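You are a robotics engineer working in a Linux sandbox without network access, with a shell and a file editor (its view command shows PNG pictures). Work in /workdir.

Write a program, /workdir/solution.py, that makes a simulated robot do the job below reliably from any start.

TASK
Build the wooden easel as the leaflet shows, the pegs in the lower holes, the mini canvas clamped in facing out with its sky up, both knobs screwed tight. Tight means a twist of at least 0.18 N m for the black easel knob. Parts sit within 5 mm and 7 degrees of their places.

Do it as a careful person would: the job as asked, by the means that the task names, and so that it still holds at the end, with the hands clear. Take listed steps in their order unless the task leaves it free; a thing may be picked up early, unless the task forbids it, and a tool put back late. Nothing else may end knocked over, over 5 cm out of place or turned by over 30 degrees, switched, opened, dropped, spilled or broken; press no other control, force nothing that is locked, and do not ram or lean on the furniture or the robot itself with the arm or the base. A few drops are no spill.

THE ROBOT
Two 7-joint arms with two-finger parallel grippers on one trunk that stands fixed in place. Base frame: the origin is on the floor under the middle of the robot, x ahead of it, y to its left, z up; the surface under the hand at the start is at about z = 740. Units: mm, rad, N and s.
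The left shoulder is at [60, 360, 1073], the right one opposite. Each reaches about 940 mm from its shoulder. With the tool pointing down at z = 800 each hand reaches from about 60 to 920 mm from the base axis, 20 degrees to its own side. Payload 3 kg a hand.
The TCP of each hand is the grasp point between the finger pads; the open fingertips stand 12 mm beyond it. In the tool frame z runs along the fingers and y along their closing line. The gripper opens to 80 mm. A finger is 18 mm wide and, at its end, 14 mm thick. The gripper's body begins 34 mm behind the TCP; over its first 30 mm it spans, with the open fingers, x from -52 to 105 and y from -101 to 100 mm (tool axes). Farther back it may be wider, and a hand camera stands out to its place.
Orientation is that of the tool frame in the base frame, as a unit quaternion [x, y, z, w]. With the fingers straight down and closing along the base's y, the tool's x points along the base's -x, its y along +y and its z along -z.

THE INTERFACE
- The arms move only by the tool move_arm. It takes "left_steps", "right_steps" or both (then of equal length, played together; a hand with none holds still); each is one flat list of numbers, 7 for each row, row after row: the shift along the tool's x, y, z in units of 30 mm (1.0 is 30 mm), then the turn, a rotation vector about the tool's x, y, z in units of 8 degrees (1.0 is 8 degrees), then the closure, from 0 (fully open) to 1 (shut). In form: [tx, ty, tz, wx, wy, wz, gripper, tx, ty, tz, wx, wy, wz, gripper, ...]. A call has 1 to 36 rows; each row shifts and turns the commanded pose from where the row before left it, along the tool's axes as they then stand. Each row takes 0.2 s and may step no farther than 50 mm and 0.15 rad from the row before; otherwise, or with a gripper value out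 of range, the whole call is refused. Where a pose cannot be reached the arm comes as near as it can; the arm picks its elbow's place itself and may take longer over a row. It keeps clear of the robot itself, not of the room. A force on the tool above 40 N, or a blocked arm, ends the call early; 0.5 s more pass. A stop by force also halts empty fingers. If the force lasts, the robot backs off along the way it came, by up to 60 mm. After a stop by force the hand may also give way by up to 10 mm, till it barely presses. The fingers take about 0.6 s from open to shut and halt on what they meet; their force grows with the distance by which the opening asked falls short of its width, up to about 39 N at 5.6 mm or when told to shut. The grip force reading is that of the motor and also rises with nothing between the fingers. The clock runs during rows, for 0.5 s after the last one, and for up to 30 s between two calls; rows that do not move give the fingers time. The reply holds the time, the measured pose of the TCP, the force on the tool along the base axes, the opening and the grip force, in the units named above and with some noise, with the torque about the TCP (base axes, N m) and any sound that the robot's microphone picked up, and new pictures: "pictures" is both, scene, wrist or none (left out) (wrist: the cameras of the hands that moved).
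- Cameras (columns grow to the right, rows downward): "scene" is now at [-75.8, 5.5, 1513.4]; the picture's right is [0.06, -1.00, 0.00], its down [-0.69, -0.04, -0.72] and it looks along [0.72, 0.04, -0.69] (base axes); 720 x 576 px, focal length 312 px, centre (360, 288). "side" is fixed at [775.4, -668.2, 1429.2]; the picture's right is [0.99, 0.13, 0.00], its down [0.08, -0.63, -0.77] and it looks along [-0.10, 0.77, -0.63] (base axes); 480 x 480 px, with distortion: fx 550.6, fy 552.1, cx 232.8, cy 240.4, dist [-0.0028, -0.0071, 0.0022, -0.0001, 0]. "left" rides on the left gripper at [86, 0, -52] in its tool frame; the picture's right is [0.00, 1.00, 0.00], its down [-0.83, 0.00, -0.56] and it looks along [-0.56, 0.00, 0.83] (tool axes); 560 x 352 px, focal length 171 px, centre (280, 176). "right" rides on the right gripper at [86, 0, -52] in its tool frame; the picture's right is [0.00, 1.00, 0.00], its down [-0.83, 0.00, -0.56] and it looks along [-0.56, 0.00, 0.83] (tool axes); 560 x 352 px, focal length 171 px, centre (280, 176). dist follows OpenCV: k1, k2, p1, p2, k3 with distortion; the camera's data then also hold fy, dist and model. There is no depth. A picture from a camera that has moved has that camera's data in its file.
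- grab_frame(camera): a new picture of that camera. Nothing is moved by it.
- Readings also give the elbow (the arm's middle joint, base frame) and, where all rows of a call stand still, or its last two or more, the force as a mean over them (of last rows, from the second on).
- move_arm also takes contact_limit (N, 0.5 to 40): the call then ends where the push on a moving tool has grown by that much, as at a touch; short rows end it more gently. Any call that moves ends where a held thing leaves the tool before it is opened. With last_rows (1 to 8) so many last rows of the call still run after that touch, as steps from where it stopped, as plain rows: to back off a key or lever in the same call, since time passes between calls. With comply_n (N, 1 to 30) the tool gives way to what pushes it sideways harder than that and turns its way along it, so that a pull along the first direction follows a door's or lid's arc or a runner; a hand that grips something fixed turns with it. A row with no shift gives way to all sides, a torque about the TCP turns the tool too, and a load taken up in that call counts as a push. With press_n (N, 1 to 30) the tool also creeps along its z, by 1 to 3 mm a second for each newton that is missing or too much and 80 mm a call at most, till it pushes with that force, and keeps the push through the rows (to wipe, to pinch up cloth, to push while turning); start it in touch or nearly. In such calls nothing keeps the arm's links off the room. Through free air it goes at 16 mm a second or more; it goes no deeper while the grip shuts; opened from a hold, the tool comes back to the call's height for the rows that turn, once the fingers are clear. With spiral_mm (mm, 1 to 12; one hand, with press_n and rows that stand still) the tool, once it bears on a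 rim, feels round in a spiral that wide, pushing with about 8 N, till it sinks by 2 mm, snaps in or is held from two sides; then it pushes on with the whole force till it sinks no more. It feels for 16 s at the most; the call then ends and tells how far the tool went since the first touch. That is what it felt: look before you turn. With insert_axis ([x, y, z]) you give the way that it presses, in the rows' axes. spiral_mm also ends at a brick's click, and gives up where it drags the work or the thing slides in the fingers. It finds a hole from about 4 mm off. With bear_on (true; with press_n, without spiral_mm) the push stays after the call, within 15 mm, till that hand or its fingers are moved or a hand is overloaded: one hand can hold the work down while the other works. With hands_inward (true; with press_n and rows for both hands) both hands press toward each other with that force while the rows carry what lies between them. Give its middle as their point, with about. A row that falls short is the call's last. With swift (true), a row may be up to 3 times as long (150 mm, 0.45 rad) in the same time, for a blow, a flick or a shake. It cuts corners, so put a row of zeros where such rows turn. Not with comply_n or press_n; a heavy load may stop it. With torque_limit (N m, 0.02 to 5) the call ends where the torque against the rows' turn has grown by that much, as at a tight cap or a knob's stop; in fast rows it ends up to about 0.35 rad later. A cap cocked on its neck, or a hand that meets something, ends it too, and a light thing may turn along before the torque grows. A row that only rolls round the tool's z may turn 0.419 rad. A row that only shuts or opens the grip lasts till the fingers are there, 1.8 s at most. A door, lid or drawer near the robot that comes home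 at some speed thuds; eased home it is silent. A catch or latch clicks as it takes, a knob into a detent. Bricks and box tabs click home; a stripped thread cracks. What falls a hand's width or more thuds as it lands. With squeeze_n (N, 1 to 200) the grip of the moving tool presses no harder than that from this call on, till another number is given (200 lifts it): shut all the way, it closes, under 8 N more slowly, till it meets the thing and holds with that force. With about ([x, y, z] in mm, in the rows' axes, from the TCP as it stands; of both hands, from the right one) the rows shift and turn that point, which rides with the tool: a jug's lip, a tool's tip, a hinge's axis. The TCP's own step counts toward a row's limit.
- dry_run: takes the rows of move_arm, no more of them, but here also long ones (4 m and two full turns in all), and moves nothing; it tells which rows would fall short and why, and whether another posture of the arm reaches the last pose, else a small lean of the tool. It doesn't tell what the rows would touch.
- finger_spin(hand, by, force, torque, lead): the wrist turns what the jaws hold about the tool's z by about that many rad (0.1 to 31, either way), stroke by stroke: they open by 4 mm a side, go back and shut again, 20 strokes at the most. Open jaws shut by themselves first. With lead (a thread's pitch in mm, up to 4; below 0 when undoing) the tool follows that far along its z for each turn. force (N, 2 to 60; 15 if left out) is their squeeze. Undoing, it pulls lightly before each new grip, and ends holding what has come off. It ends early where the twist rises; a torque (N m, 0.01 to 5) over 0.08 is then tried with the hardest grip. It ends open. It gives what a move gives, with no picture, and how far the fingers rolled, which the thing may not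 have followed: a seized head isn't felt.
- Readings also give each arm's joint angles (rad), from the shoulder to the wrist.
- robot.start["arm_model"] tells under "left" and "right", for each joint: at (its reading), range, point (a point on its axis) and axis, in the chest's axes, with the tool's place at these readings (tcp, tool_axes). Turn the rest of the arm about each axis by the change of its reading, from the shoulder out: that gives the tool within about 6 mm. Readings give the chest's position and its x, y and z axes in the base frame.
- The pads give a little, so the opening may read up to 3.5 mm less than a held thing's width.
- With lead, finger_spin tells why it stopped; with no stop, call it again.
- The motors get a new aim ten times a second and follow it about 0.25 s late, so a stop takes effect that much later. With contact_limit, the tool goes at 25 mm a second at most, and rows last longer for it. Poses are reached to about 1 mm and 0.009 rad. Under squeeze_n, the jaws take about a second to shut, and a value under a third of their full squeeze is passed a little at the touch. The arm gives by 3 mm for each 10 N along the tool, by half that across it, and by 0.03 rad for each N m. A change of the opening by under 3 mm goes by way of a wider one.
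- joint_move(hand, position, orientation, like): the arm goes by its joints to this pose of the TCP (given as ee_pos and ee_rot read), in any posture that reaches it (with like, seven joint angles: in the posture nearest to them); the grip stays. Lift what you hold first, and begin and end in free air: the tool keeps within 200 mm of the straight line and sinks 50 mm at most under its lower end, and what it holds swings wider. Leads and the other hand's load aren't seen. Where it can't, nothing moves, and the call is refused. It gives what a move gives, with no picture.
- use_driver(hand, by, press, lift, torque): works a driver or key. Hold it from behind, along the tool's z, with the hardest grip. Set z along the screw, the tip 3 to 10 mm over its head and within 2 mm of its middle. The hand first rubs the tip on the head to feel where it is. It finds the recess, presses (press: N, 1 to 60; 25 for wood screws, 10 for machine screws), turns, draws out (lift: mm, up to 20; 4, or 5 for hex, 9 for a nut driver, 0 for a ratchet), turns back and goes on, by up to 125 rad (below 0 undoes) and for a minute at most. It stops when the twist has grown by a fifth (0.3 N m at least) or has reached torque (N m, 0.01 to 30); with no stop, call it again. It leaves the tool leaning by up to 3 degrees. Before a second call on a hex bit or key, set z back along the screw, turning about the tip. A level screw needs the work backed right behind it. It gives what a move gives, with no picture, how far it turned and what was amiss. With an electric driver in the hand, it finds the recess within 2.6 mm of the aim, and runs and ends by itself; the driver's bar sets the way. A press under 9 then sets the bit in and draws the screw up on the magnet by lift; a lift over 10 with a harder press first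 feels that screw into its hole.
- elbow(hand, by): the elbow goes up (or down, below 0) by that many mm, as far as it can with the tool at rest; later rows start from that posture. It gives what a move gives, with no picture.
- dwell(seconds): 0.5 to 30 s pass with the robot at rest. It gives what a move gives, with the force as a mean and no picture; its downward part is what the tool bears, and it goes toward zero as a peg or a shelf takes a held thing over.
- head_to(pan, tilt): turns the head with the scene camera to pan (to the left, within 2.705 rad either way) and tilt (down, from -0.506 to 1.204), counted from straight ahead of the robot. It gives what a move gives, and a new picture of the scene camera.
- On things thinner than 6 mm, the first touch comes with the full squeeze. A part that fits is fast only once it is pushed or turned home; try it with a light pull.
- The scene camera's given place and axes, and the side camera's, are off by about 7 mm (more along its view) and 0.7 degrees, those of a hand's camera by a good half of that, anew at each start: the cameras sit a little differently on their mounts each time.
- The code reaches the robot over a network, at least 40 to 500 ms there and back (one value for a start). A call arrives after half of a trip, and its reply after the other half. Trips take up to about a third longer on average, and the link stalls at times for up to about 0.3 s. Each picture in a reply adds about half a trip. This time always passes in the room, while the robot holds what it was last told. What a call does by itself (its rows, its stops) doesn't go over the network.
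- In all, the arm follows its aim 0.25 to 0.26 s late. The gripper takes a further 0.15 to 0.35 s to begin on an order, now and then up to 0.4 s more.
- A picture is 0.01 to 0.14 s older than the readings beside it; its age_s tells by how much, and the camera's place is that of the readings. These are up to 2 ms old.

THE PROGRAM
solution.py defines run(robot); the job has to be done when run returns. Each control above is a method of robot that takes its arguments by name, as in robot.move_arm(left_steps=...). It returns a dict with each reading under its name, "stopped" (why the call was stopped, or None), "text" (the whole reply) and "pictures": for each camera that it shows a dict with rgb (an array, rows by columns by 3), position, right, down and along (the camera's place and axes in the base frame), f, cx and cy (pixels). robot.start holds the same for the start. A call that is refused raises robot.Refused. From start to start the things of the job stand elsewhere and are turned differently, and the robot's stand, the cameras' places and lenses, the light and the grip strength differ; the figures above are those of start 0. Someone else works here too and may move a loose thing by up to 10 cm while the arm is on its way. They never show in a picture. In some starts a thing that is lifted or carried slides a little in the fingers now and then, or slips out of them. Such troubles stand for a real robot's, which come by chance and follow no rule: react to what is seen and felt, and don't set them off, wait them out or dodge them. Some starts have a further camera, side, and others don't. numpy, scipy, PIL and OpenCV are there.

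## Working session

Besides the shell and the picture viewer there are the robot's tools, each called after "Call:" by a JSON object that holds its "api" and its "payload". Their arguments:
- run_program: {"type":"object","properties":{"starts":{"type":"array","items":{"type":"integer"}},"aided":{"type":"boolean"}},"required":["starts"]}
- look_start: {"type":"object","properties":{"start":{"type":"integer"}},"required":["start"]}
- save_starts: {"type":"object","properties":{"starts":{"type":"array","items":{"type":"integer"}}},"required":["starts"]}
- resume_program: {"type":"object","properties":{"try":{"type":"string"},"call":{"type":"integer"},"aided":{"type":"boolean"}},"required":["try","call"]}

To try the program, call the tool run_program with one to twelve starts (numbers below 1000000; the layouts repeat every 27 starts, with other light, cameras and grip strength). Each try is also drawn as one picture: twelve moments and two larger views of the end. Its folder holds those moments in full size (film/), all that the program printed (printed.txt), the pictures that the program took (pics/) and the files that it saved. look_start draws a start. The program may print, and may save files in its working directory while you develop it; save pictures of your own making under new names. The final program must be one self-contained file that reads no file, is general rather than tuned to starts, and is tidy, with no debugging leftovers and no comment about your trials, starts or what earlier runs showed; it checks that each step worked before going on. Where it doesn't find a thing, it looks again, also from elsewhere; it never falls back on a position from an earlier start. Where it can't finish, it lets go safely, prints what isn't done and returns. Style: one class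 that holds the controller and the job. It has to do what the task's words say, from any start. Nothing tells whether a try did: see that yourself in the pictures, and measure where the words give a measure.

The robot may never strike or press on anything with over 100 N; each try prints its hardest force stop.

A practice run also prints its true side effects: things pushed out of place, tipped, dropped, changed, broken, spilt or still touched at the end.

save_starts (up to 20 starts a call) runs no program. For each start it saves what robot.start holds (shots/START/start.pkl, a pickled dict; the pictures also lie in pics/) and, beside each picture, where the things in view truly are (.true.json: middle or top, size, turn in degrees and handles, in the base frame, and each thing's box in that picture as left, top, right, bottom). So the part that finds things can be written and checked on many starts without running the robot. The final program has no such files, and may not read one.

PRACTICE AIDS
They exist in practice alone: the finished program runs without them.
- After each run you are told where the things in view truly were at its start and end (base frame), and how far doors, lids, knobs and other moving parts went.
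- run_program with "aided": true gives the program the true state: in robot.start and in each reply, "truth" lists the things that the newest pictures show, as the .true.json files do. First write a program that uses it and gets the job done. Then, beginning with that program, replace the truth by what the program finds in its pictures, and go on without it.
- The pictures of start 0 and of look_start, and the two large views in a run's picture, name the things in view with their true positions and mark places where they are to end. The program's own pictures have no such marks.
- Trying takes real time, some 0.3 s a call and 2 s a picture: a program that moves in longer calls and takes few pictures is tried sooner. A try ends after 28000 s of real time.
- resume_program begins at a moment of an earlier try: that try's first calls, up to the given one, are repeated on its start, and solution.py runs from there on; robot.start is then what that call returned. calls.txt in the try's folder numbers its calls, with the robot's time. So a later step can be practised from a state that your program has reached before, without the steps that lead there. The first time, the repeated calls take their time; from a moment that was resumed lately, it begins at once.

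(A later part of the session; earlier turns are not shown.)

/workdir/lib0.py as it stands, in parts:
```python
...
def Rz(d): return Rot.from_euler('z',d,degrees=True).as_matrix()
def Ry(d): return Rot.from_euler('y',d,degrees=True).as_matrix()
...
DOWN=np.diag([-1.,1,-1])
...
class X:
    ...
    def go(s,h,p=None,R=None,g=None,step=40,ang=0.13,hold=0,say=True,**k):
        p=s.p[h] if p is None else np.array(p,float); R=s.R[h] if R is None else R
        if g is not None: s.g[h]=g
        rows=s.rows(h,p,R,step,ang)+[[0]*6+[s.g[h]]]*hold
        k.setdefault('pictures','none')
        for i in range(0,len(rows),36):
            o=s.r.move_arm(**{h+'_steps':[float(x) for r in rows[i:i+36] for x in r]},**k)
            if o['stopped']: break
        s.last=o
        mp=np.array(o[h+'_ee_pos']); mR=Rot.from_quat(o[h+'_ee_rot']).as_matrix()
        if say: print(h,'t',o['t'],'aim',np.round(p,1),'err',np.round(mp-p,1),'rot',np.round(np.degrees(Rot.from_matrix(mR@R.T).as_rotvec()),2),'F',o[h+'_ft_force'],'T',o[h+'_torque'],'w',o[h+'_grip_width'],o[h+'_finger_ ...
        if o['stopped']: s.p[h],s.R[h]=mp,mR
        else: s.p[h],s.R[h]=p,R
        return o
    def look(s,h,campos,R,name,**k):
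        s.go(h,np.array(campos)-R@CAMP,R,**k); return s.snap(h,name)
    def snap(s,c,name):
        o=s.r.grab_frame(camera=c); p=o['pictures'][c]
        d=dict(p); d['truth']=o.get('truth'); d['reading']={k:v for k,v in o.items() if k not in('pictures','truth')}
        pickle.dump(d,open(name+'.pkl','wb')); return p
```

View /workdir/v/a.png

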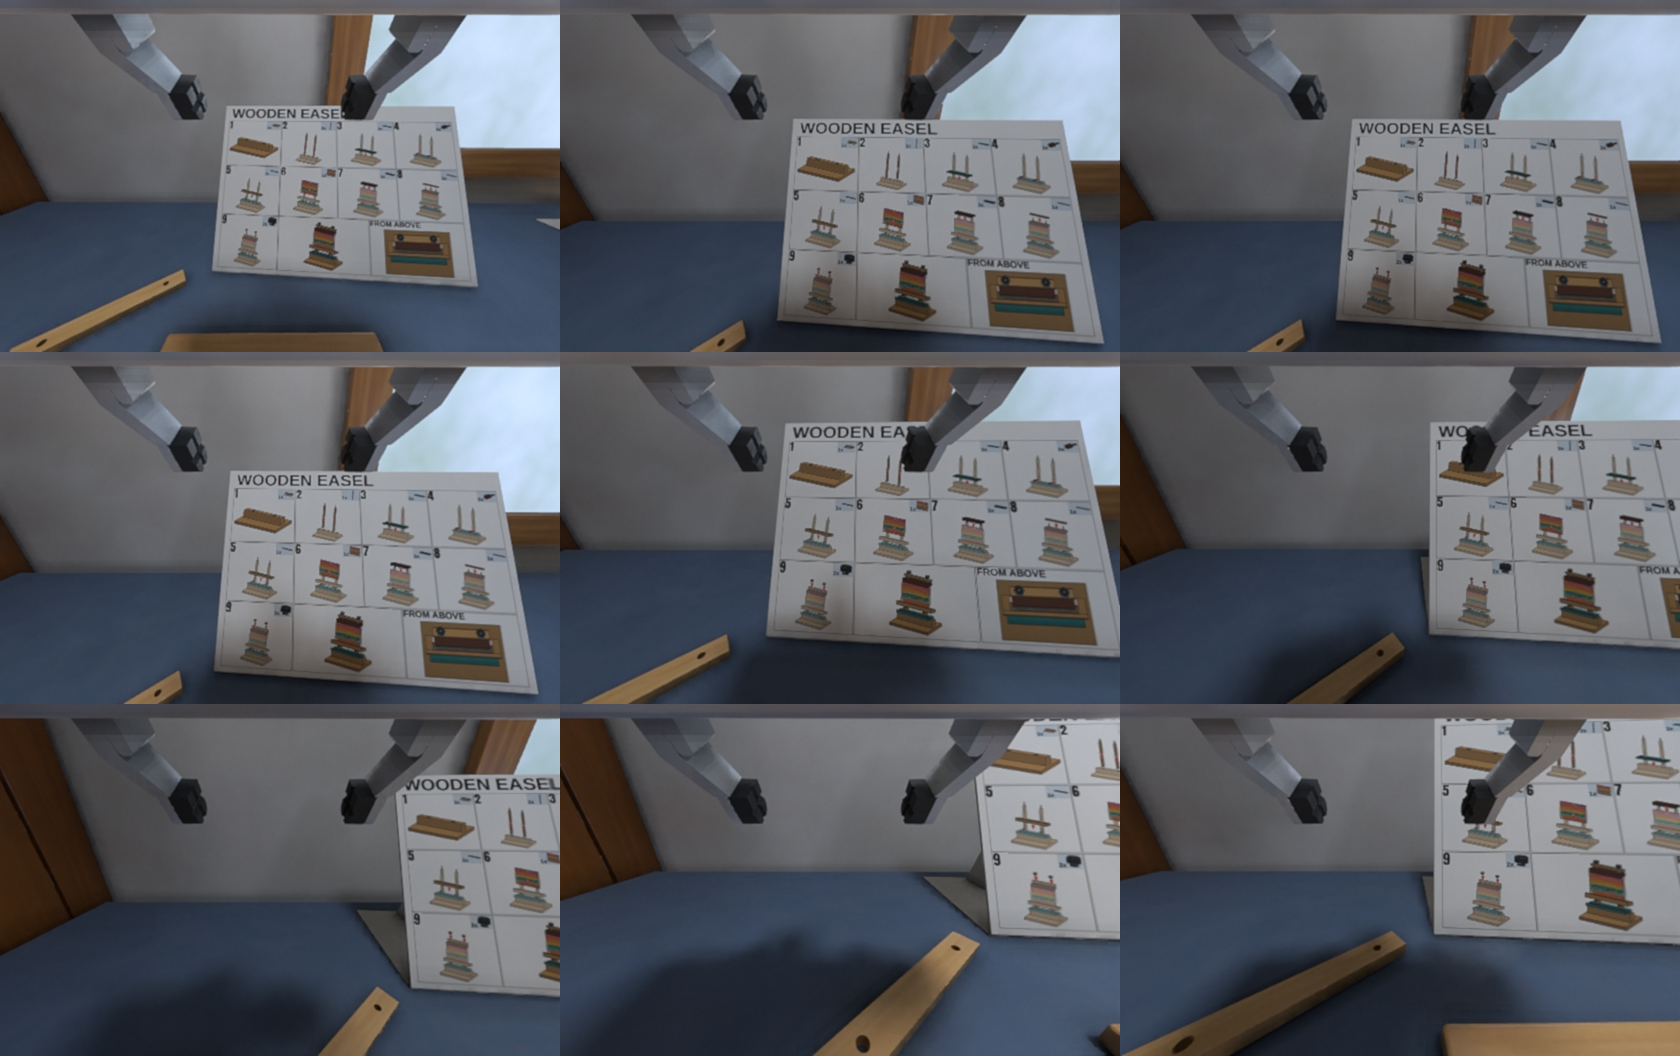

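```bash
cd /workdir; cat > kin.py <<'E'
import numpy as np
from scipy.spatial.transform import Rotation as Rot
def rodr(a,t):
    x,y,z=a; c,s=np.cos(t),np.sin(t); C=1-c
    return np.array([[c+x*x*C,x*y*C-z*s,x*z*C+y*s],[y*x*C+z*s,c+y*y*C,y*z*C-x*s],[z*x*C-y*s,z*y*C+x*s,c+z*z*C]])
class Kin:
    def __init__(s,m,chest=(0,0,1073)):
        s.at=np.array(m['at']); s.lo,s.hi=np.array(m['range']).T
        s.pt=np.array(m['point'])+chest; s.ax=np.array(m['axis']); s.ax/=np.linalg.norm(s.ax,axis=1)[:,None]
        s.tcp=np.array(m['tcp'])+chest; s.R0=np.array(m['tool_axes']).T
    def fk(s,q,full=False):
        R=np.eye(3); t=np.zeros(3); P=[];A=[]
        for i in range(7):
            P.append(R@s.pt[i]+t); A.append(R@s.ax[i])
            Ri=rodr(s.ax[i],q[i]-s.at[i]); t=R@(s.pt[i]-Ri@s.pt[i])+t; R=R@Ri
        p=R@s.tcp+t; Rt=R@s.R0
        return (p,Rt,np.array(P),np.array(A)) if full else (p,Rt)
    def ik(s,p,R,q,it=60,margin=0.03):
        q=np.array(q,float)
        for _ in range(it):
            pc,Rc,P,A=s.fk(q,True)
            e=np.r_[(p-pc)/300,Rot.from_matrix(R@Rc.T).as_rotvec()]
            if np.linalg.norm(e)<5e-4: return q,True
            J=np.vstack([np.cross(A,pc-P).T/300,A.T])
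            w=np.ones(7)
            for _ in range(3):
                Jw=J*w
                dq=w*(Jw.T@np.linalg.solve(Jw@Jw.T+2e-3*np.eye(6),e))
                bad=((q+dq>s.hi-margin)&(dq>0)|(q+dq<s.lo+margin)&(dq<0))&(w>0.1)
                if not bad.any(): break
                w[bad]=0.05
            q=np.clip(q+dq*min(1,0.4/np.abs(dq).max()),s.lo+margin,s.hi-margin)
        return q,False
E
python3 - <<'E'
import pickle,numpy as np
from kin import *
from lib0 import *
d=pickle.load(open('shots/0/start.pkl','rb'))
k=Kin(d['arm_model']['left'])
print(k.fk([0.342, 0.829, 0.054, 1.182, -0.445, 0.602, 0.672]))
print(k.fk(np.zeros(7),True))
for z in (750,850,950,1050,1100):
  for tilt in (0,20,35,60,90):
    R=Ry(-tilt)@DOWN
    out=[]
    for y in (360,200,100,0,-100):
        q=k.at.copy(); best=0
        for x in range(560,1150,10):
            q2,ok=k.ik(np.array([x,y,z]),R,q)
            if ok: q=q2; best=x; qb=q2
            elif best: break
        out.append(best)
    print(z,tilt,out,np.round(qb,2))
E
```

```text
(array([ 859.25030518,   59.97621647, 1006.25397748]), array([[-0.82225516, -0.00340387,  0.56910885],
       [-0.00343408,  0.99999359,  0.00101941],
       [-0.56910867, -0.00111615, -0.82226157]]))
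(array([ -28.08625634,  359.98216888, 1979.98629657]), array([[ 9.99999993e-01, -1.52580944e-04, -3.67395944e-05],
       [ 1.52584858e-04,  9.99999988e-01,  1.06562057e-04],
       [ 3.67233346e-05, -1.06567662e-04,  9.99999994e-01]]), array([[  60.        ,  360.        , 1073.        ],
       [  60.        ,  360.        , 1073.        ],
       [  60.02367073,  359.9578409 , 1389.02787482],
       [ 142.4434459 ,  359.97484784, 1389.00858421],
       [  59.89972638,  360.03526788, 1772.98952217],
       [  59.89972638,  360.03526788, 1772.98952217],
       [ -28.08260763,  360.07151267, 1879.98628655]]), array([[ 0.00000000e+00,  0.00000000e+00, -1.00000000e+00],
       [-9.94146243e-06,  1.00000000e+00,  0.00000000e+00],
       [ 3.36138445e-05, -3.28798903e-05, -9.99999999e-01],
       [ 4.34758469e-05,  9.99999999e-01, -2.98182426e-05],
       [-4.14239406e-05, -7.67683893e-05, -9.99999996e-01],
       [-6.31460048e-05,  9.99999992e-01, -1.06564377e-04],
       [ 3.67395944e-05, -1.06562057e-04, -9.99999994e-01]]))
750 0 [850, 840, 810, 770, 710] [ 0.52  1.42  0.26  0.6  -0.28  1.15  0.68]
750 20 [910, 890, 870, 820, 760] [ 0.54  1.38  0.15  0.75 -0.48  0.77  0.85]
750 35 [940, 920, 890, 850, 790] [ 0.74  1.45 -0.33  0.74 -0.17  0.51  0.9 ]
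750 60 [930, 920, 900, 870, 810] [ 0.85  1.64 -0.81  0.67 -0.44  0.28  1.56]
750 90 [0, 0, 0, 0, 0] [ 0.85  1.64 -0.81  0.67 -0.44  0.28  1.56]
850 0 [860, 850, 820, 780, 720] [ 0.5   1.26  0.3   0.64 -0.3   1.27  0.68]
850 20 [930, 910, 880, 840, 780] [ 0.49  1.27  0.26  0.71 -0.54  0.93  0.81]
850 35 [960, 940, 920, 870, 820] [ 0.65  1.36 -0.18  0.61 -0.29  0.69  0.83]
850 60 [970, 960, 940, 900, 840] [ 0.81  1.45 -0.67  0.73 -0.47  0.31  1.38]
850 90 [0, 0, 0, 0, 0] [ 0.81  1.45 -0.67  0.73 -0.47  0.31  1.38]
950 0 [860, 840, 810, 770, 710] [ 0.47  1.08  0.35  0.72 -0.31  1.38  0.7 ]
950 20 [930, 910, 880, 840, 780] [ 0.46  1.13  0.36  0.71 -0.59  1.08  0.79]
950 35 [970, 950, 920, 880, 820] [ 0.54  1.15  0.1   0.74 -0.57  0.8   0.87]
950 60 [990, 970, 950, 920, 860] [-2.27 -1.39  2.29  0.73  0.03  0.37  0.99]
950 90 [0, 930, 890, 810, 680] [-1.7  -1.67  1.92  1.01  2.4  -0.55 -0.86]
1050 0 [840, 820, 790, 750, 690] [ 0.48  0.98  0.39  0.65 -0.32  1.55  0.71]
1050 20 [910, 900, 870, 830, 770] [ 0.48  1.09  0.42  0.54 -0.6   1.28  0.73]
1050 35 [960, 940, 920, 870, 810] [ 0.39  1.07  0.54  0.71 -0.94  1.02  0.9 ]
1050 60 [1000, 980, 960, 920, 860] [-2.28 -1.21  2.39  0.77 -0.06  0.45  0.9 ]
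1050 90 [970, 980, 960, 930, 880] [ 0.25  1.44  1.14  0.6  -2.83  0.8   1.75]
1100 0 [820, 810, 780, 730, 670] [ 0.48  0.89  0.41  0.67 -0.32  1.61  0.73]
1100 20 [900, 890, 860, 810, 750] [ 0.45  0.95  0.46  0.67 -0.61  1.31  0.76]
1100 35 [950, 930, 910, 860, 800] [ 0.39  1.01  0.57  0.69 -0.93  1.1   0.87]
1100 60 [1000, 980, 960, 920, 860] [ 0.34  1.22  0.82  0.57 -1.66  0.85  1.12]
1100 90 [980, 980, 960, 930, 880] [ 0.24  1.41  1.22  0.6  -2.81  0.8   1.65]
```

```bash
cd /workdir; python3 - <<'E'
import re
s=open('lib0.py').read()
s=s.replace("if o['stopped']: s.p[h],s.R[h]=mp,mR","if o['stopped'] or np.linalg.norm(mp-p)>4: s.p[h],s.R[h]=mp,mR; print('   ',o['text'][-400:] if not o['stopped'] else '')")
open('lib0.py','w').write(s)
E
cat > ex1.py <<'E'
def run(robot):
    x=X(robot)
    x.go('left',[500,400,1050])
    R=Rz(20)@Ry(-40)@DOWN
    x.look('right',[750,-200,1040],R,'leaf0')
    for i,(xx,y,z) in enumerate([(850,-200,990),(835,-130,990),(835,-130,940),(840,-200,940)]):
        x.look('right',[xx,y,z],R,f'leaf{i+1}')
    x.go('right',[600,-300,1050],DOWN)
    R=Rz(-25)@Ry(-40)@DOWN
    x.look('left',[750,160,1040],R,'leaf5')
    for i,(xx,y,z) in enumerate([(870,160,990),(850,90,990),(860,90,930),(870,160,930),(850,70,870),(865,150,870)]):
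        x.look('left',[xx,y,z],R,f'leaf{i+6}')
    x.go('left',[800,150,1000])
    x.go('left',[600,150,1050],DOWN)
E
cat lib0.py ex1.py > solution.py
python3 - <<'E'
import pickle,cv2,numpy as np
for s in range(27):
    d=pickle.load(open(f'/workdir/shots/{s}/start.pkl','rb'))
    print(s,[ (round(cv2.Laplacian(cv2.cvtColor(d['pictures'][c]['rgb'],cv2.COLOR_RGB2GRAY),cv2.CV_32F).std(),1), d['pictures'][c]['rgb'].mean((0,1)).round()) for c in ('left','right')])
E
```

```text
0 [(np.float32(9.9), array([89., 85., 85.])), (np.float32(34.3), array([107., 101., 100.]))]
1 [(np.float32(8.8), array([111., 104., 103.])), (np.float32(19.8), array([92., 87., 89.]))]
2 [(np.float32(30.4), array([107.,  96.,  94.])), (np.float32(9.4), array([80., 78., 82.]))]
3 [(np.float32(17.9), array([80., 72., 67.])), (np.float32(21.7), array([108.,  98.,  96.]))]
4 [(np.float32(6.7), array([93., 82., 78.])), (np.float32(33.7), array([100.,  96.,  97.]))]
5 [(np.float32(29.3), array([80., 78., 75.])), (np.float32(28.0), array([91., 80., 74.]))]
6 [(np.float32(9.0), array([97., 82., 76.])), (np.float32(29.9), array([88., 89., 95.]))]
7 [(np.float32(18.6), array([106., 100., 101.])), (np.float32(12.4), array([110., 103., 102.]))]
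8 [(np.float32(14.9), array([98., 88., 85.])), (np.float32(17.4), array([98., 93., 95.]))]
9 [(np.float32(17.1), array([83., 78., 77.])), (np.float32(11.4), array([96., 88., 86.]))]
10 [(np.float32(8.5), array([105.,  94.,  89.])), (np.float32(26.6), array([113., 113., 112.]))]
11 [(np.float32(16.9), array([82., 70., 65.])), (np.float32(12.7), array([106.,  95.,  95.]))]
12 [(np.float32(37.0), array([101.,  91.,  86.])), (np.float32(31.7), array([118., 111., 108.]))]
13 [(np.float32(13.9), array([86., 79., 73.])), (np.float32(23.7), array([96., 91., 88.]))]
14 [(np.float32(12.8), array([88., 78., 73.])), (np.float32(27.3), array([84., 74., 69.]))]
15 [(np.float32(17.3), array([116., 102.,  95.])), (np.float32(41.7), array([137., 130., 130.]))]
16 [(np.float32(7.3), array([98., 90., 85.])), (np.float32(11.7), array([118., 113., 109.]))]
17 [(np.float32(17.0), array([102.,  86.,  76.])), (np.float32(17.6), array([103.,  91.,  85.]))]
18 [(np.float32(13.6), array([85., 74., 69.])), (np.float32(17.9), array([83., 76., 75.]))]
19 [(np.float32(13.5), array([87., 81., 81.])), (np.float32(25.7), array([104.,  96.,  96.]))]
20 [(np.float32(9.7), array([99., 87., 81.])), (np.float32(10.7), array([113., 115., 121.]))]
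21 [(np.float32(21.2), array([89., 83., 79.])), (np.float32(24.7), array([76., 74., 75.]))]
22 [(np.float32(10.8), array([88., 82., 78.])), (np.float32(35.8), array([85., 80., 78.]))]
23 [(np.float32(10.3), array([111., 100.,  96.])), (np.float32(12.2), array([108., 104., 106.]))]
24 [(np.float32(11.3), array([94., 90., 88.])), (np.float32(29.3), array([122., 112., 109.]))]
25 [(np.float32(26.2), array([106.,  98.,  95.])), (np.float32(12.5), array([144., 140., 140.]))]
26 [(np.float32(12.6), array([83., 75., 72.])), (np.float32(8.3), array([85., 85., 88.]))]
```

Call:
{"api": "run_program", "payload": {"starts": [0], "aided": true}}

```text
start 0: the program ran to its end; ended at 38 s after 28 calls; force stops 0; side effects: none; picture: runs/004_start0/film.png
truly, at the start (base frame, mm): easel base middle [800.0, 64.0, 770.0], turned -90.0 degrees; easel upright middle [559.0, 66.0, 748.0], turned 87.0 degrees; ledge peg middle [731.0, -98.0, 764.0], turned -132.0 degrees; easel upright middle [676.0, 37.0, 748.0], turned 91.0 degrees; ledge peg middle [798.0, -120.0, 764.0], turned -162.0 degrees; brush trough middle [586.0, 340.0, 747.0], turned -89.0 degrees; canvas ledge middle [671.0, 336.0, 751.0], turned -90.0 degrees; dark canvas clamp middle [750.0, 328.0, 751.0], turned 83.0 degrees; crown rail middle [908.0, 277.0, 746.0], turned -53.0 degrees; mini canvas middle [755.0, -250.0, 815.0], turned -110.0 degrees; black easel knob middle [612.0, -234.0, 782.0], turned -64.0 degrees; black easel knob middle [633.0, -277.0, 782.0], turned -64.0 degrees; fittings block middle [604.0, -216.0, 760.0], turned -64.0 degrees; slotted canvas block middle [755.0, -250.0, 757.0], turned -110.0 degrees; black canvas cradle middle [632.0, -467.0, 748.0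], turned -90.0 degrees; black canvas cradle middle [632.0, -537.0, 748.0], turned -90.0 degrees
truly, at the end (base frame, mm): easel base middle [800.0, 64.0, 770.0], turned -90.0 degrees; easel upright middle [559.0, 66.0, 748.0], turned 87.0 degrees; ledge peg middle [731.0, -98.0, 764.0], turned -132.0 degrees; easel upright middle [676.0, 37.0, 748.0], turned 91.0 degrees; ledge peg middle [798.0, -120.0, 764.0], turned -162.0 degrees; brush trough middle [586.0, 340.0, 747.0], turned -89.0 degrees; canvas ledge middle [671.0, 336.0, 751.0], turned -90.0 degrees; dark canvas clamp middle [750.0, 328.0, 751.0], turned 83.0 degrees; crown rail middle [908.0, 277.0, 746.0], turned -53.0 degrees; mini canvas middle [755.0, -250.0, 815.0], turned -110.0 degrees; black easel knob middle [612.0, -234.0, 782.0], turned -64.0 degrees; black easel knob middle [633.0, -277.0, 782.0], turned -64.0 degrees; fittings block middle [604.0, -216.0, 760.0], turned -64.0 degrees; slotted canvas block middle [755.0, -250.0, 757.0], turned -110.0 degrees; black canvas cradle middle [632.0, -467.0, 748.0], turned -90.0 degrees; black canvas cradle middle [632.0, -537.0, 748.0], turned -90.0 degrees
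t: [0.061, 0.761]
left t 26.2 aim [950.   48.  945.4] err [-9.3 52.5 58. ] rot [-0.01  0.02  0.06] F [-0.3, -0.1, 0.8] T [0.01, -0.02, -0.01] w 80.0 0.0 stop None
    rce: [0.0, 0.1, 0.0]
right_torque: [0.0, 0.05, 0.05]
right_grip_width: 80.3
right_finger_force: 0.1
right_joint angles: [0.066, 0.007, 0.044, 2.117, 0.002, 1.018, 0.11]
right_elbow: [142.2, -350.5, 1391.2]
left joints allow a turn about the tool's z of: [3.491, -2.269]
chest position: [0.1, -0.0, 1073.0]
chest axes: [[1.0, 0.0, 0.0], [0.0, 1.0, 0.0], [0.0, 0.0, 1.0]]
head pan, tilt: [0.061, 0.761]
left t 27.9 aim [960.  118.  945.4] err [-18.2 -14.5  49. ] rot [-0.15 -0.1   0.  ] F [-0.3, 0.3, 0.2] T [0.05, 0.01, 0.0] w 80.0 0.1 stop None
    ce: [0.1, 0.3, 0.1]
right_torque: [0.0, 0.01, -0.02]
right_grip_width: 80.3
right_finger_force: 0.0
right_joint angles: [0.066, 0.007, 0.044, 2.117, 0.002, 1.018, 0.11]
right_elbow: [142.2, -350.5, 1391.2]
left joints allow a turn about the tool's z of: [3.491, -2.269]
chest position: [0.1, -0.0, 1073.0]
chest axes: [[1.0, 0.0, 0.0], [0.0, 1.0, 0.0], [0.0, 0.0, 1.0]]
head pan, tilt: [0.061, 0.761]
left t 29.6 aim [940.   28.  885.4] err [ 0.3 70.  99.9] rot [-0.12  0.   -0.01] F [-0.6, -1.1, -0.1] T [0.02, -0.03, -0.04] w 80.0 0.0 stop None
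     -1.0]
right_torque: [0.04, 0.02, 0.0]
right_grip_width: 80.3
right_finger_force: 0.0
right_joint angles: [0.066, 0.007, 0.044, 2.117, 0.002, 1.018, 0.11]
right_elbow: [142.2, -350.5, 1391.2]
left joints allow a turn about the tool's z of: [3.491, -2.269]
chest position: [0.2, -0.1, 1073.0]
chest axes: [[1.0, 0.0, -0.0001], [0.0, 1.0, 0.0001], [0.0001, -0.0001, 1.0]]
head pan, tilt: [0.061, 0.761]
left t 31.4 aim [955.  108.  885.4] err [-13.6  -7.7  76.7] rot [ 0.1  -0.16 -0.03] F [-0.2, -0.7, 0.4] T [-0.04, 0.0, 0.02] w 80.0 0.1 stop None
    : [0.2, 0.1, 0.1]
right_torque: [-0.01, 0.02, -0.01]
right_grip_width: 80.3
right_finger_force: 0.0
right_joint angles: [0.066, 0.007, 0.044, 2.117, 0.002, 1.018, 0.11]
right_elbow: [142.2, -350.5, 1391.2]
left joints allow a turn about the tool's z of: [3.491, -2.269]
chest position: [0.1, -0.0, 1073.0]
chest axes: [[1.0, 0.0, 0.0], [0.0, 1.0, 0.0], [0.0, 0.0, 1.0]]
head pan, tilt: [0.061, 0.761]
left t 35.0 aim [ 800.  150. 1000.] err [1.5 0.3 0.7] rot [-0.06 -0.1   0.11] F [0.2, -0.2, 0.3] T [0.02, -0.01, 0.0] w 80.0 0.1 stop None
left t 38.1 aim [ 600.  150. 1050.] err [ 0.6  1.9 -0.4] rot [0.23 0.   0.11] F [-0.4, -0.3, 0.5] T [0.05, -0.02, -0.01] w 80.0 0.0 stop None
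```

```bash
cd /workdir; grep aim runs/004_start0/printed.txt | cut -c1-100; python3 - <<'E'
import pickle,cv2,numpy as np,glob
ims=[]
for i in range(12):
    d=pickle.load(open(f'runs/004_start0/leaf{i}.pkl','rb')); ims.append(d['rgb'][::-1,::-1]); print(d['position'], d['reading'][('right' if i<5 else 'left')+'_joint angles'])
cv2.imwrite('v/a.png',np.vstack([np.hstack(ims[i*3:i*3+3]) for i in range(4)])[...,::-1])
E
```

```text
left t 1.4 aim [ 500.  400. 1050.] err [-1.4  0.2  0.3] rot [-0.11 -0.11  0.  ] F [-0.1, -0.7, 0.5] 
right t 3.5 aim [ 843.3 -166.  1055.4] err [-0.2 -0.7  0.9] rot [-0.11 -0.05  0.18] F [0.7, 1.0, 0.8
right t 5.8 aim [ 943.3 -166.  1005.4] err [-0.2  0.2 -0. ] rot [-0.11 -0.05  0.18] F [-0.7, -1.6, 0
right t 7.8 aim [ 928.3  -96.  1005.4] err [ 0.9 -0.1  0.5] rot [-0.1  -0.27 -0.08] F [-0.1, 0.7, 0.
right t 9.7 aim [928.3 -96.  955.4] err [ 1.2 -0.4  0.7] rot [-0.02 -0.3   0.08] F [-0.1, -0.4, 0.7]
right t 11.6 aim [ 933.3 -166.   955.4] err [-0.4  1.1  0.3] rot [ 0.08 -0.28  0.12] F [-0.7, 0.5, -
right t 15.3 aim [ 600. -300. 1050.] err [-0.8 -0.2 -0.1] rot [ 0.11 -0.11  0.  ] F [-0.3, 0.0, 0.2]
left t 19.4 aim [ 840.   118.  1055.4] err [-1.   0.3  0.4] rot [-0.11  0.04  0.02] F [-0.5, -0.3, 0
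left t 22.0 aim [ 960.   118.  1005.4] err [-15.8   0.3   7.2] rot [0.01 0.12 0.05] F [0.3, 0.3, -0.
left t 23.8 aim [ 940.    48.  1005.4] err [ 1.9 59.4  5.5] rot [-0.01  0.02  0.06] F [1.0, -1.1, 0.
left t 26.2 aim [950.   48.  945.4] err [-9.3 52.5 58. ] rot [-0.01  0.02  0.06] F [-0.3, -0.1, 0.8]
left t 27.9 aim [960.  118.  945.4] err [-18.2 -14.5  49. ] rot [-0.15 -0.1   0.  ] F [-0.3, 0.3, 0.
left t 29.6 aim [940.   28.  885.4] err [ 0.3 70.  99.9] rot [-0.12  0.   -0.01] F [-0.6, -1.1, -0.1
left t 31.4 aim [955.  108.  885.4] err [-13.6  -7.7  76.7] rot [ 0.1  -0.16 -0.03] F [-0.2, -0.7, 0
left t 35.0 aim [ 800.  150. 1000.] err [1.5 0.3 0.7] rot [-0.06 -0.1   0.11] F [0.2, -0.2, 0.3] T [
left t 38.1 aim [ 600.  150. 1050.] err [ 0.6  1.9 -0.4] rot [0.23 0.   0.11] F [-0.4, -0.3, 0.5] T Traceback (most recent call last):
  File "<stdin>", line 4, in <module>
KeyError: 'right_joint angles'
```

View /workdir/v/a.png

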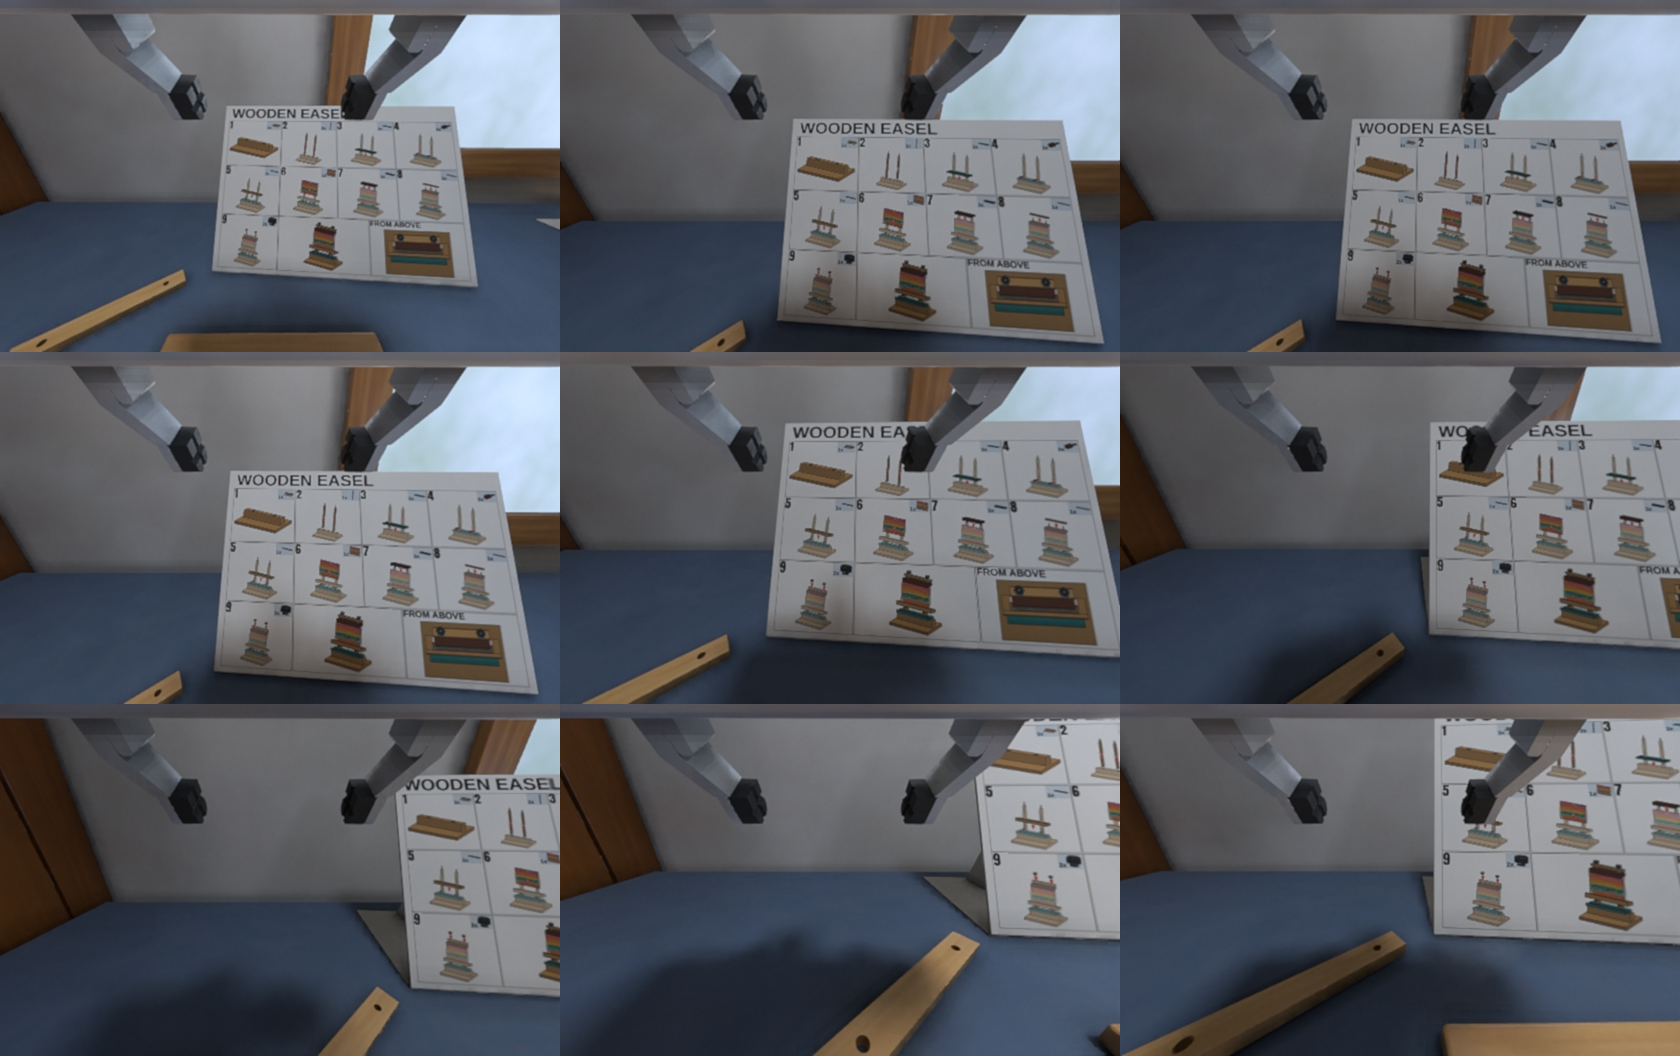

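```bash
cd /workdir; python3 - <<'E'
import pickle,cv2,numpy as np,glob
d=pickle.load(open(f'runs/004_start0/leaf3.pkl','rb')); print(d['reading'])
ims=[]
for i in (2,3):
    d=pickle.load(open(f'runs/004_start0/leaf{i}.pkl','rb')); ims.append(d['rgb'][::-1,::-1])
cv2.imwrite('v/a.png',cv2.resize(ims[0][60:,60:480],None,fx=4,fy=4,interpolation=cv2.INTER_CUBIC)[...,::-1])
cv2.imwrite('v/b.png',cv2.resize(ims[1][60:,60:480],None,fx=4,fy=4,interpolation=cv2.INTER_CUBIC)[...,::-1])
E
```

```text
{'stopped': None, 'text': 'taken', 'taken': ''}
```

View /workdir/v/b.png

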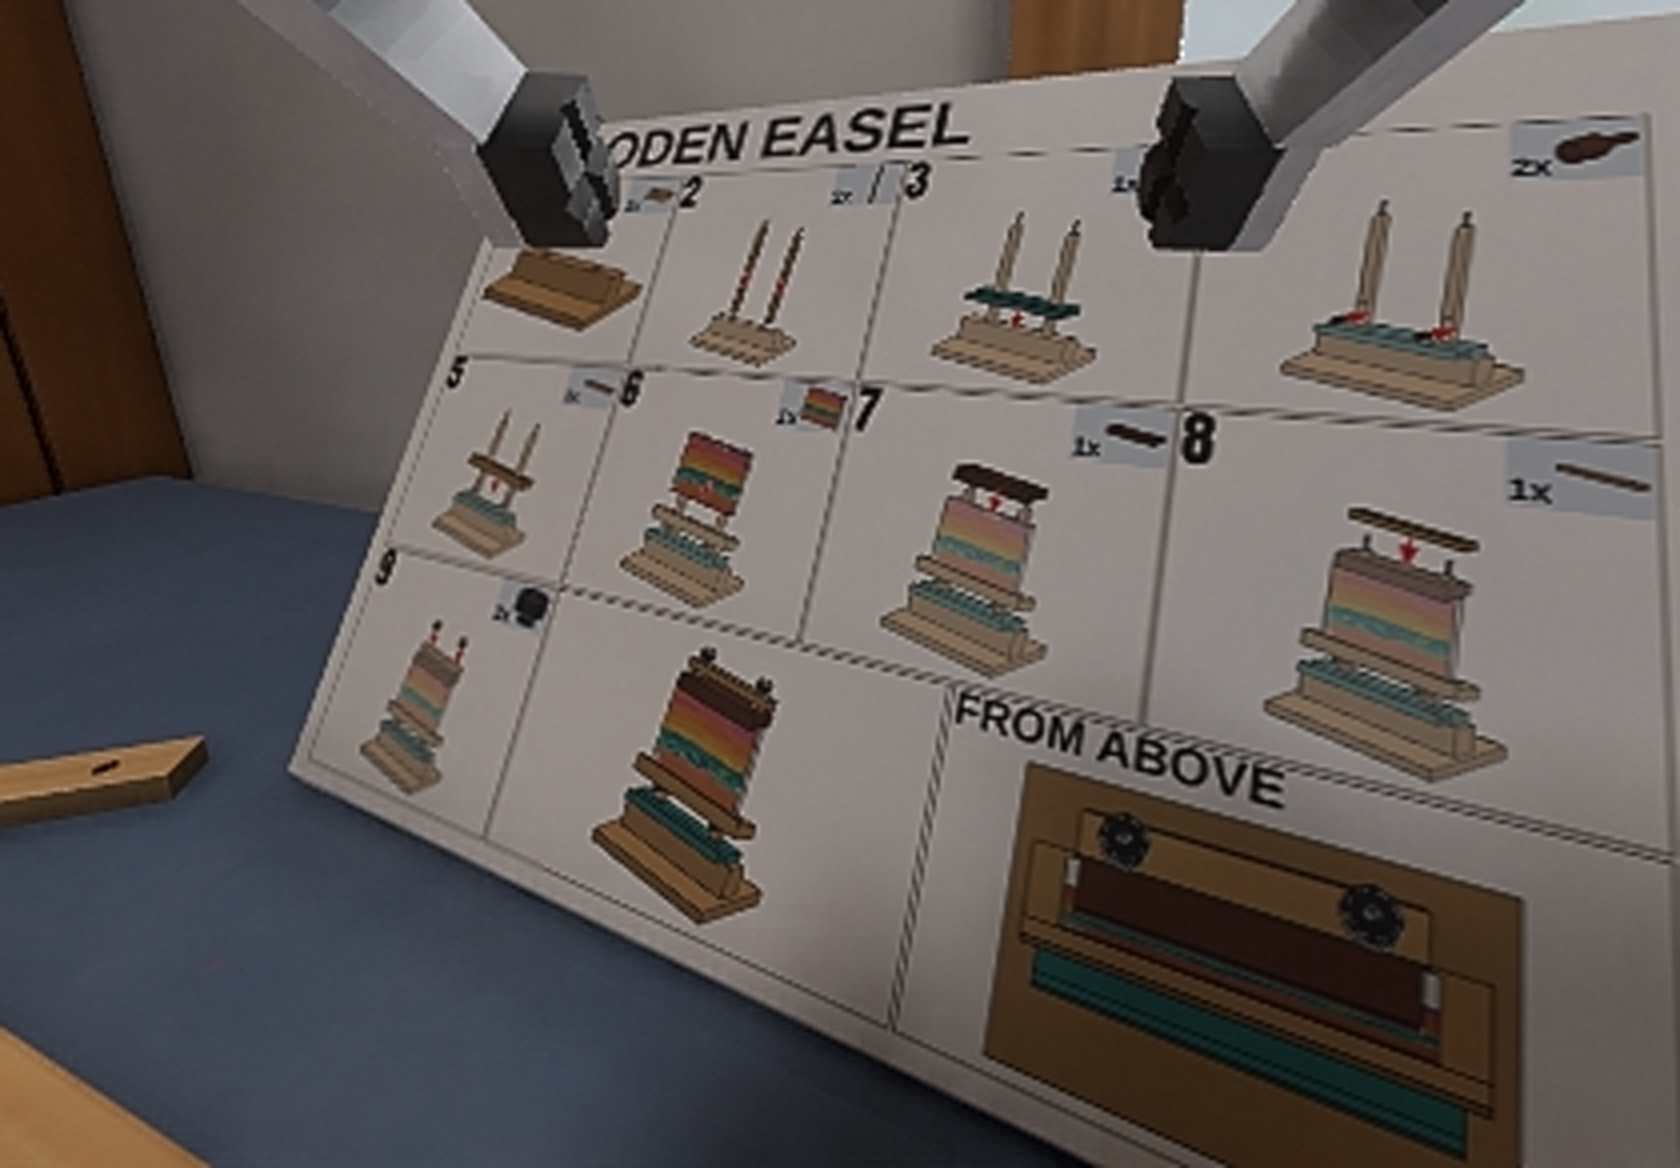

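```bash
cd /workdir; cat > ex1.py <<'E'
def run(robot):
    x=X(robot)
    n=0
    def shot(h,p,R):
        nonlocal n
        x.go(h,p,R); x.snap(h,f'p{n:02d}'); n+=1
    x.go('right',[500,-400,1050])
    # left: flat parts
    for p,yaw,t in [((567,271,810),0,0),((684,314,810),0,0),((781,330,810),0,0),((880,260,810),0,20),((700,300,900),0,-25),
              ((684,424,810),-90,10),((781,420,810),-90,10),((567,380,800),-90,10),((567,170,800),70,10),((684,200,810),70,10),
              ((610,80,800),0,0),((610,0,800),0,0),((610,-80,800),0,0),((600,0,790),0,30),((740,0,860),0,0),((740,60,840),0,0),((740,-60,840),0,10),((760,80,850),-90,10),((650,0,850),0,30)]:
        if np.abs(Rot.from_matrix(x.R['left'].T@Rz(yaw)@Ry(-t)@DOWN).magnitude())>0.8: x.go('left',x.p['left']+[0,0,80])
        shot('left',p,Rz(yaw)@Ry(-t)@DOWN)
    x.go('left',x.p['left']+[0,0,100]); x.go('left',[500,400,1050],DOWN)
    for p,yaw,t in [((556,-461,830),0,0),((556,-461,810),0,30),((606,-310,840),0,0),((600,-310,830),0,30),((660,-240,900),0,20),((744,-246,920),0,0),((744,-300,920),70,0),((610,-140,830),0,0),((610,-140,790),0,0)]:
        if np.abs(Rot.from_matrix(x.R['right'].T@Rz(yaw)@Ry(-t)@DOWN).magnitude())>0.8: x.go('right',x.p['right']+[0,0,30]); x.go('right',[p[0],p[1],950],Rz(yaw)@Ry(-t)@DOWN)
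        shot('right',p,Rz(yaw)@Ry(-t)@DOWN)
    x.go('right',x.p['right']+[0,0,200])
    for g in (0,0.25,0.5,0.75,1):
        x.go('right',g=g,hold=4); x.snap('right',f'g{int(g*100)}'); robot.grab_frame(camera='side');robot.grab_frame(camera='scene')
E
cat lib0.py ex1.py > solution.py
```

```text
(no output)
```

Call:
{"api": "run_program", "payload": {"starts": [12], "aided": true}}

```text
start 12: the program ran to its end; ended at 84 s after 89 calls; force stops 0; side effects: none; picture: runs/005_start12/film.png
truly, at the start (base frame, mm): easel base middle [747.0, -2.0, 770.0], turned -97.0 degrees; easel upright middle [589.0, -17.0, 748.0], turned 89.0 degrees; ledge peg middle [734.0, -423.0, 764.0], turned 47.0 degrees; easel upright middle [628.0, 0.0, 748.0], turned 90.0 degrees; ledge peg middle [556.0, -461.0, 764.0], turned -54.0 degrees; brush trough middle [567.0, 271.0, 747.0], turned -89.0 degrees; canvas ledge middle [684.0, 314.0, 751.0], turned -95.0 degrees; dark canvas clamp middle [781.0, 330.0, 751.0], turned -97.0 degrees; crown rail middle [898.0, 240.0, 746.0], turned -124.0 degrees; mini canvas middle [744.0, -246.0, 815.0], turned -115.0 degrees; black easel knob middle [613.0, -290.0, 782.0], turned -106.0 degrees; black easel knob middle [600.0, -336.0, 782.0], turned -106.0 degrees; fittings block middle [619.0, -271.0, 760.0], turned -106.0 degrees; slotted canvas block middle [744.0, -246.0, 757.0], turned -115.0 degrees; black canvas cradle middle [632.0, -517.0, 748.0], turned -90.0 degrees
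truly, at the end (base frame, mm): easel base middle [795.0, 33.0, 770.0], turned -92.0 degrees; easel upright middle [589.0, -17.0, 748.0], turned 89.0 degrees; ledge peg middle [734.0, -423.0, 764.0], turned 47.0 degrees; easel upright middle [628.0, 0.0, 748.0], turned 90.0 degrees; ledge peg middle [556.0, -461.0, 764.0], turned -54.0 degrees; brush trough middle [567.0, 271.0, 747.0], turned -89.0 degrees; canvas ledge middle [684.0, 314.0, 751.0], turned -95.0 degrees; dark canvas clamp middle [781.0, 330.0, 751.0], turned -97.0 degrees; crown rail middle [898.0, 240.0, 746.0], turned -124.0 degrees; mini canvas middle [744.0, -246.0, 815.0], turned -115.0 degrees; black easel knob middle [613.0, -290.0, 782.0], turned -106.0 degrees; black easel knob middle [600.0, -336.0, 782.0], turned -106.0 degrees; fittings block middle [619.0, -271.0, 760.0], turned -106.0 degrees; slotted canvas block middle [744.0, -246.0, 757.0], turned -115.0 degrees
.] err [-0.5 -0.3 -0.2] rot [-0.03 -0.02  0.11] F [1.4, 0.1, 1.2] T [0.0, 0.03, -0.01] w 80.1 0.0 stop None
right t 55.6 aim [ 606. -310.  840.] err [ 0.9 -0.6 -1. ] rot [-0.46 -0.11 -0.23] F [0.4, -0.7, -0.3] T [0.03, 0.01, 0.02] w 80.1 0.1 stop None
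right t 57.5 aim [ 600. -310.  830.] err [ 0.9  0.1 -0.1] rot [ 0.03  0.2  -0.11] F [0.3, -0.4, -0.5] T [-0.03, 0.03, -0.04] w 80.1 0.0 stop None
right t 59.6 aim [ 660. -240.  900.] err [-1.2 -1.1  0. ] rot [ 0.11 -0.04  0.02] F [0.0, 0.1, 0.7] T [-0.02, -0.01, 0.01] w 80.1 0.2 stop None
right t 60.9 aim [ 744. -246.  920.] err [-1.7  1.5  2.5] rot [-0.11  0.23  0.  ] F [-0.4, 0.0, 0.1] T [0.01, 0.01, -0.01] w 80.1 0.1 stop None
right t 61.7 aim [ 744. -246.  950.] err [-1.3 -0.1  2.1] rot [-0.11  0.    0.  ] F [-0.1, -0.1, -0.4] T [0.0, 0.01, 0.0] w 80.1 0.0 stop None
right t 64.3 aim [ 744. -300.  950.] err [ 0.  -0.2  0.1] rot [0.09 0.07 0.05] F [-0.2, 0.0, 0.0] T [-0.02, -0.02, 0.0] w 80.1 0.0 stop None
right t 65.2 aim [ 744. -300.  920.] err [-0.2 -0.2  0.7] rot [-0.07  0.09 -0.11] F [0.5, 0.3, -1.0] T [0.0, 0.06, 0.0] w 80.1 0.1 stop None
right t 66.2 aim [ 744. -300.  950.] err [0.6 0.  0.6] rot [ 0.    0.   -0.11] F [-1.1, 0.9, 0.2] T [-0.03, 0.0, 0.01] w 80.1 0.1 stop None
right t 68.8 aim [ 610. -140.  950.] err [-1.1 -1.1  0.1] rot [ 0.11 -0.11 -0.11] F [0.1, 0.2, 0.1] T [0.0, 0.02, 0.01] w 80.1 0.1 stop None
right t 70.0 aim [ 610. -140.  830.] err [-0.4 -0.3 -1.1] rot [0.23 0.   0.11] F [-0.5, 0.4, 0.1] T [-0.03, -0.02, -0.05] w 80.1 0.0 stop None
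right t 70.8 aim [ 610. -140.  790.] err [ 0.   1.2 -0.4] rot [0.11 0.   0.11] F [-0.4, 0.1, 0.7] T [0.0, -0.03, -0.01] w 80.1 0.0 stop None
right t 73.2 aim [ 610. -140.  990.] err [1.2 1.7 0.2] rot [0.11 0.   0.11] F [0.5, 0.4, -0.1] T [0.0, 0.02, 0.0] w 80.1 0.1 stop None
right t 74.8 aim [ 610. -140.  990.] err [1.2 1.7 0.1] rot [0.11 0.   0.11] F [-0.7, -0.8, 0.3] T [0.03, 0.01, -0.01] w 80.1 0.0 stop None
right t 77.1 aim [ 610. -140.  990.] err [1.2 1.7 0.1] rot [0.11 0.   0.11] F [-0.2, 0.2, -0.4] T [0.0, 0.02, 0.01] w 60.0 0.0 stop None
right t 79.3 aim [ 610. -140.  990.] err [1.2 1.7 0.1] rot [0.11 0.   0.11] F [0.0, -0.2, -0.6] T [0.04, 0.03, -0.03] w 40.4 0.1 stop None
right t 81.6 aim [ 610. -140.  990.] err [1.2 1.7 0.1] rot [0.11 0.   0.11] F [-0.2, 0.3, 0.3] T [0.0, -0.01, -0.02] w 20.0 0.0 stop None
right t 83.9 aim [ 610. -140.  990.] err [1.2 1.7 0.1] rot [0.11 0.   0.11] F [0.5, -0.6, 0.1] T [0.01, 0.01, 0.0] w 0.0 31.3 stop None
```

```bash
cd /workdir; cat > mont.py <<'E'
import pickle,cv2,numpy as np,sys,glob
def load(f):
    return pickle.load(open(f,'rb'))
def mont(files,out='v/a.png',cols=3,scale=1,flip=True,crop=None):
    ims=[]
    for f in files:
        im=load(f)['rgb'] if f.endswith('.pkl') else cv2.imread(f)[...,::-1]
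        if flip: im=im[::-1,::-1]
        if crop: im=im[crop[1]:crop[3],crop[0]:crop[2]]
        im=cv2.resize(np.ascontiguousarray(im),None,fx=scale,fy=scale,interpolation=cv2.INTER_CUBIC)
        cv2.putText(im,f.split('/')[-1][:-4],(4,14),0,0.5,(255,255,0),1); ims.append(im)
    H=max(i.shape[0] for i in ims); W=max(i.shape[1] for i in ims)
    ims=[cv2.copyMakeBorder(i,0,H-i.shape[0],0,W-i.shape[1],0) for i in ims]
    while len(ims)%cols: ims.append(ims[0]*0)
    cv2.imwrite(out,np.vstack([np.hstack(ims[i:i+cols]) for i in range(0,len(ims),cols)])[...,::-1])
E
python3 - <<'E'
from mont import *
fs=sorted(glob.glob('runs/005_start12/p[0-9]*.pkl'))
mont(fs[:12],'v/a.png'); mont(fs[12:],'v/b.png',cols=4,scale=0.85)
for f in fs:
    d=load(f); print(f[-7:-4],[ (t['centre'],t['yaw']) for t in d['truth'] if 'base' in t['name']] if d['truth'] else None)
E
```

```text
p00 [([747.0, -2.0, 770.0], -97.0)]
p01 [([747.0, -2.0, 770.0], -97.0)]
p02 [([747.0, -2.0, 770.0], -97.0)]
p03 [([747.0, -2.0, 770.0], -97.0)]
p04 [([747.0, -2.0, 770.0], -97.0)]
p05 [([747.0, -2.0, 770.0], -97.0)]
p06 [([747.0, -2.0, 770.0], -97.0)]
p07 [([747.0, -2.0, 770.0], -97.0)]
p08 [([747.0, -2.0, 770.0], -97.0)]
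p09 [([747.0, -2.0, 770.0], -97.0)]
p10 [([795.0, 33.0, 770.0], -92.0)]
p11 [([795.0, 33.0, 770.0], -92.0)]
p12 [([795.0, 33.0, 770.0], -92.0)]
p13 [([795.0, 33.0, 770.0], -92.0)]
p14 [([795.0, 33.0, 770.0], -92.0)]
p15 [([795.0, 33.0, 770.0], -92.0)]
p16 [([795.0, 33.0, 770.0], -92.0)]
p17 [([795.0, 33.0, 770.0], -92.0)]
p18 [([795.0, 33.0, 770.0], -92.0)]
p19 [([795.0, 33.0, 770.0], -92.0)]
p20 [([795.0, 33.0, 770.0], -92.0)]
p21 [([795.0, 33.0, 770.0], -92.0)]
p22 [([795.0, 33.0, 770.0], -92.0)]
p23 [([795.0, 33.0, 770.0], -92.0)]
p24 [([795.0, 33.0, 770.0], -92.0)]
p25 [([795.0, 33.0, 770.0], -92.0)]
p26 [([795.0, 33.0, 770.0], -92.0)]
p27 [([795.0, 33.0, 770.0], -92.0)]
```

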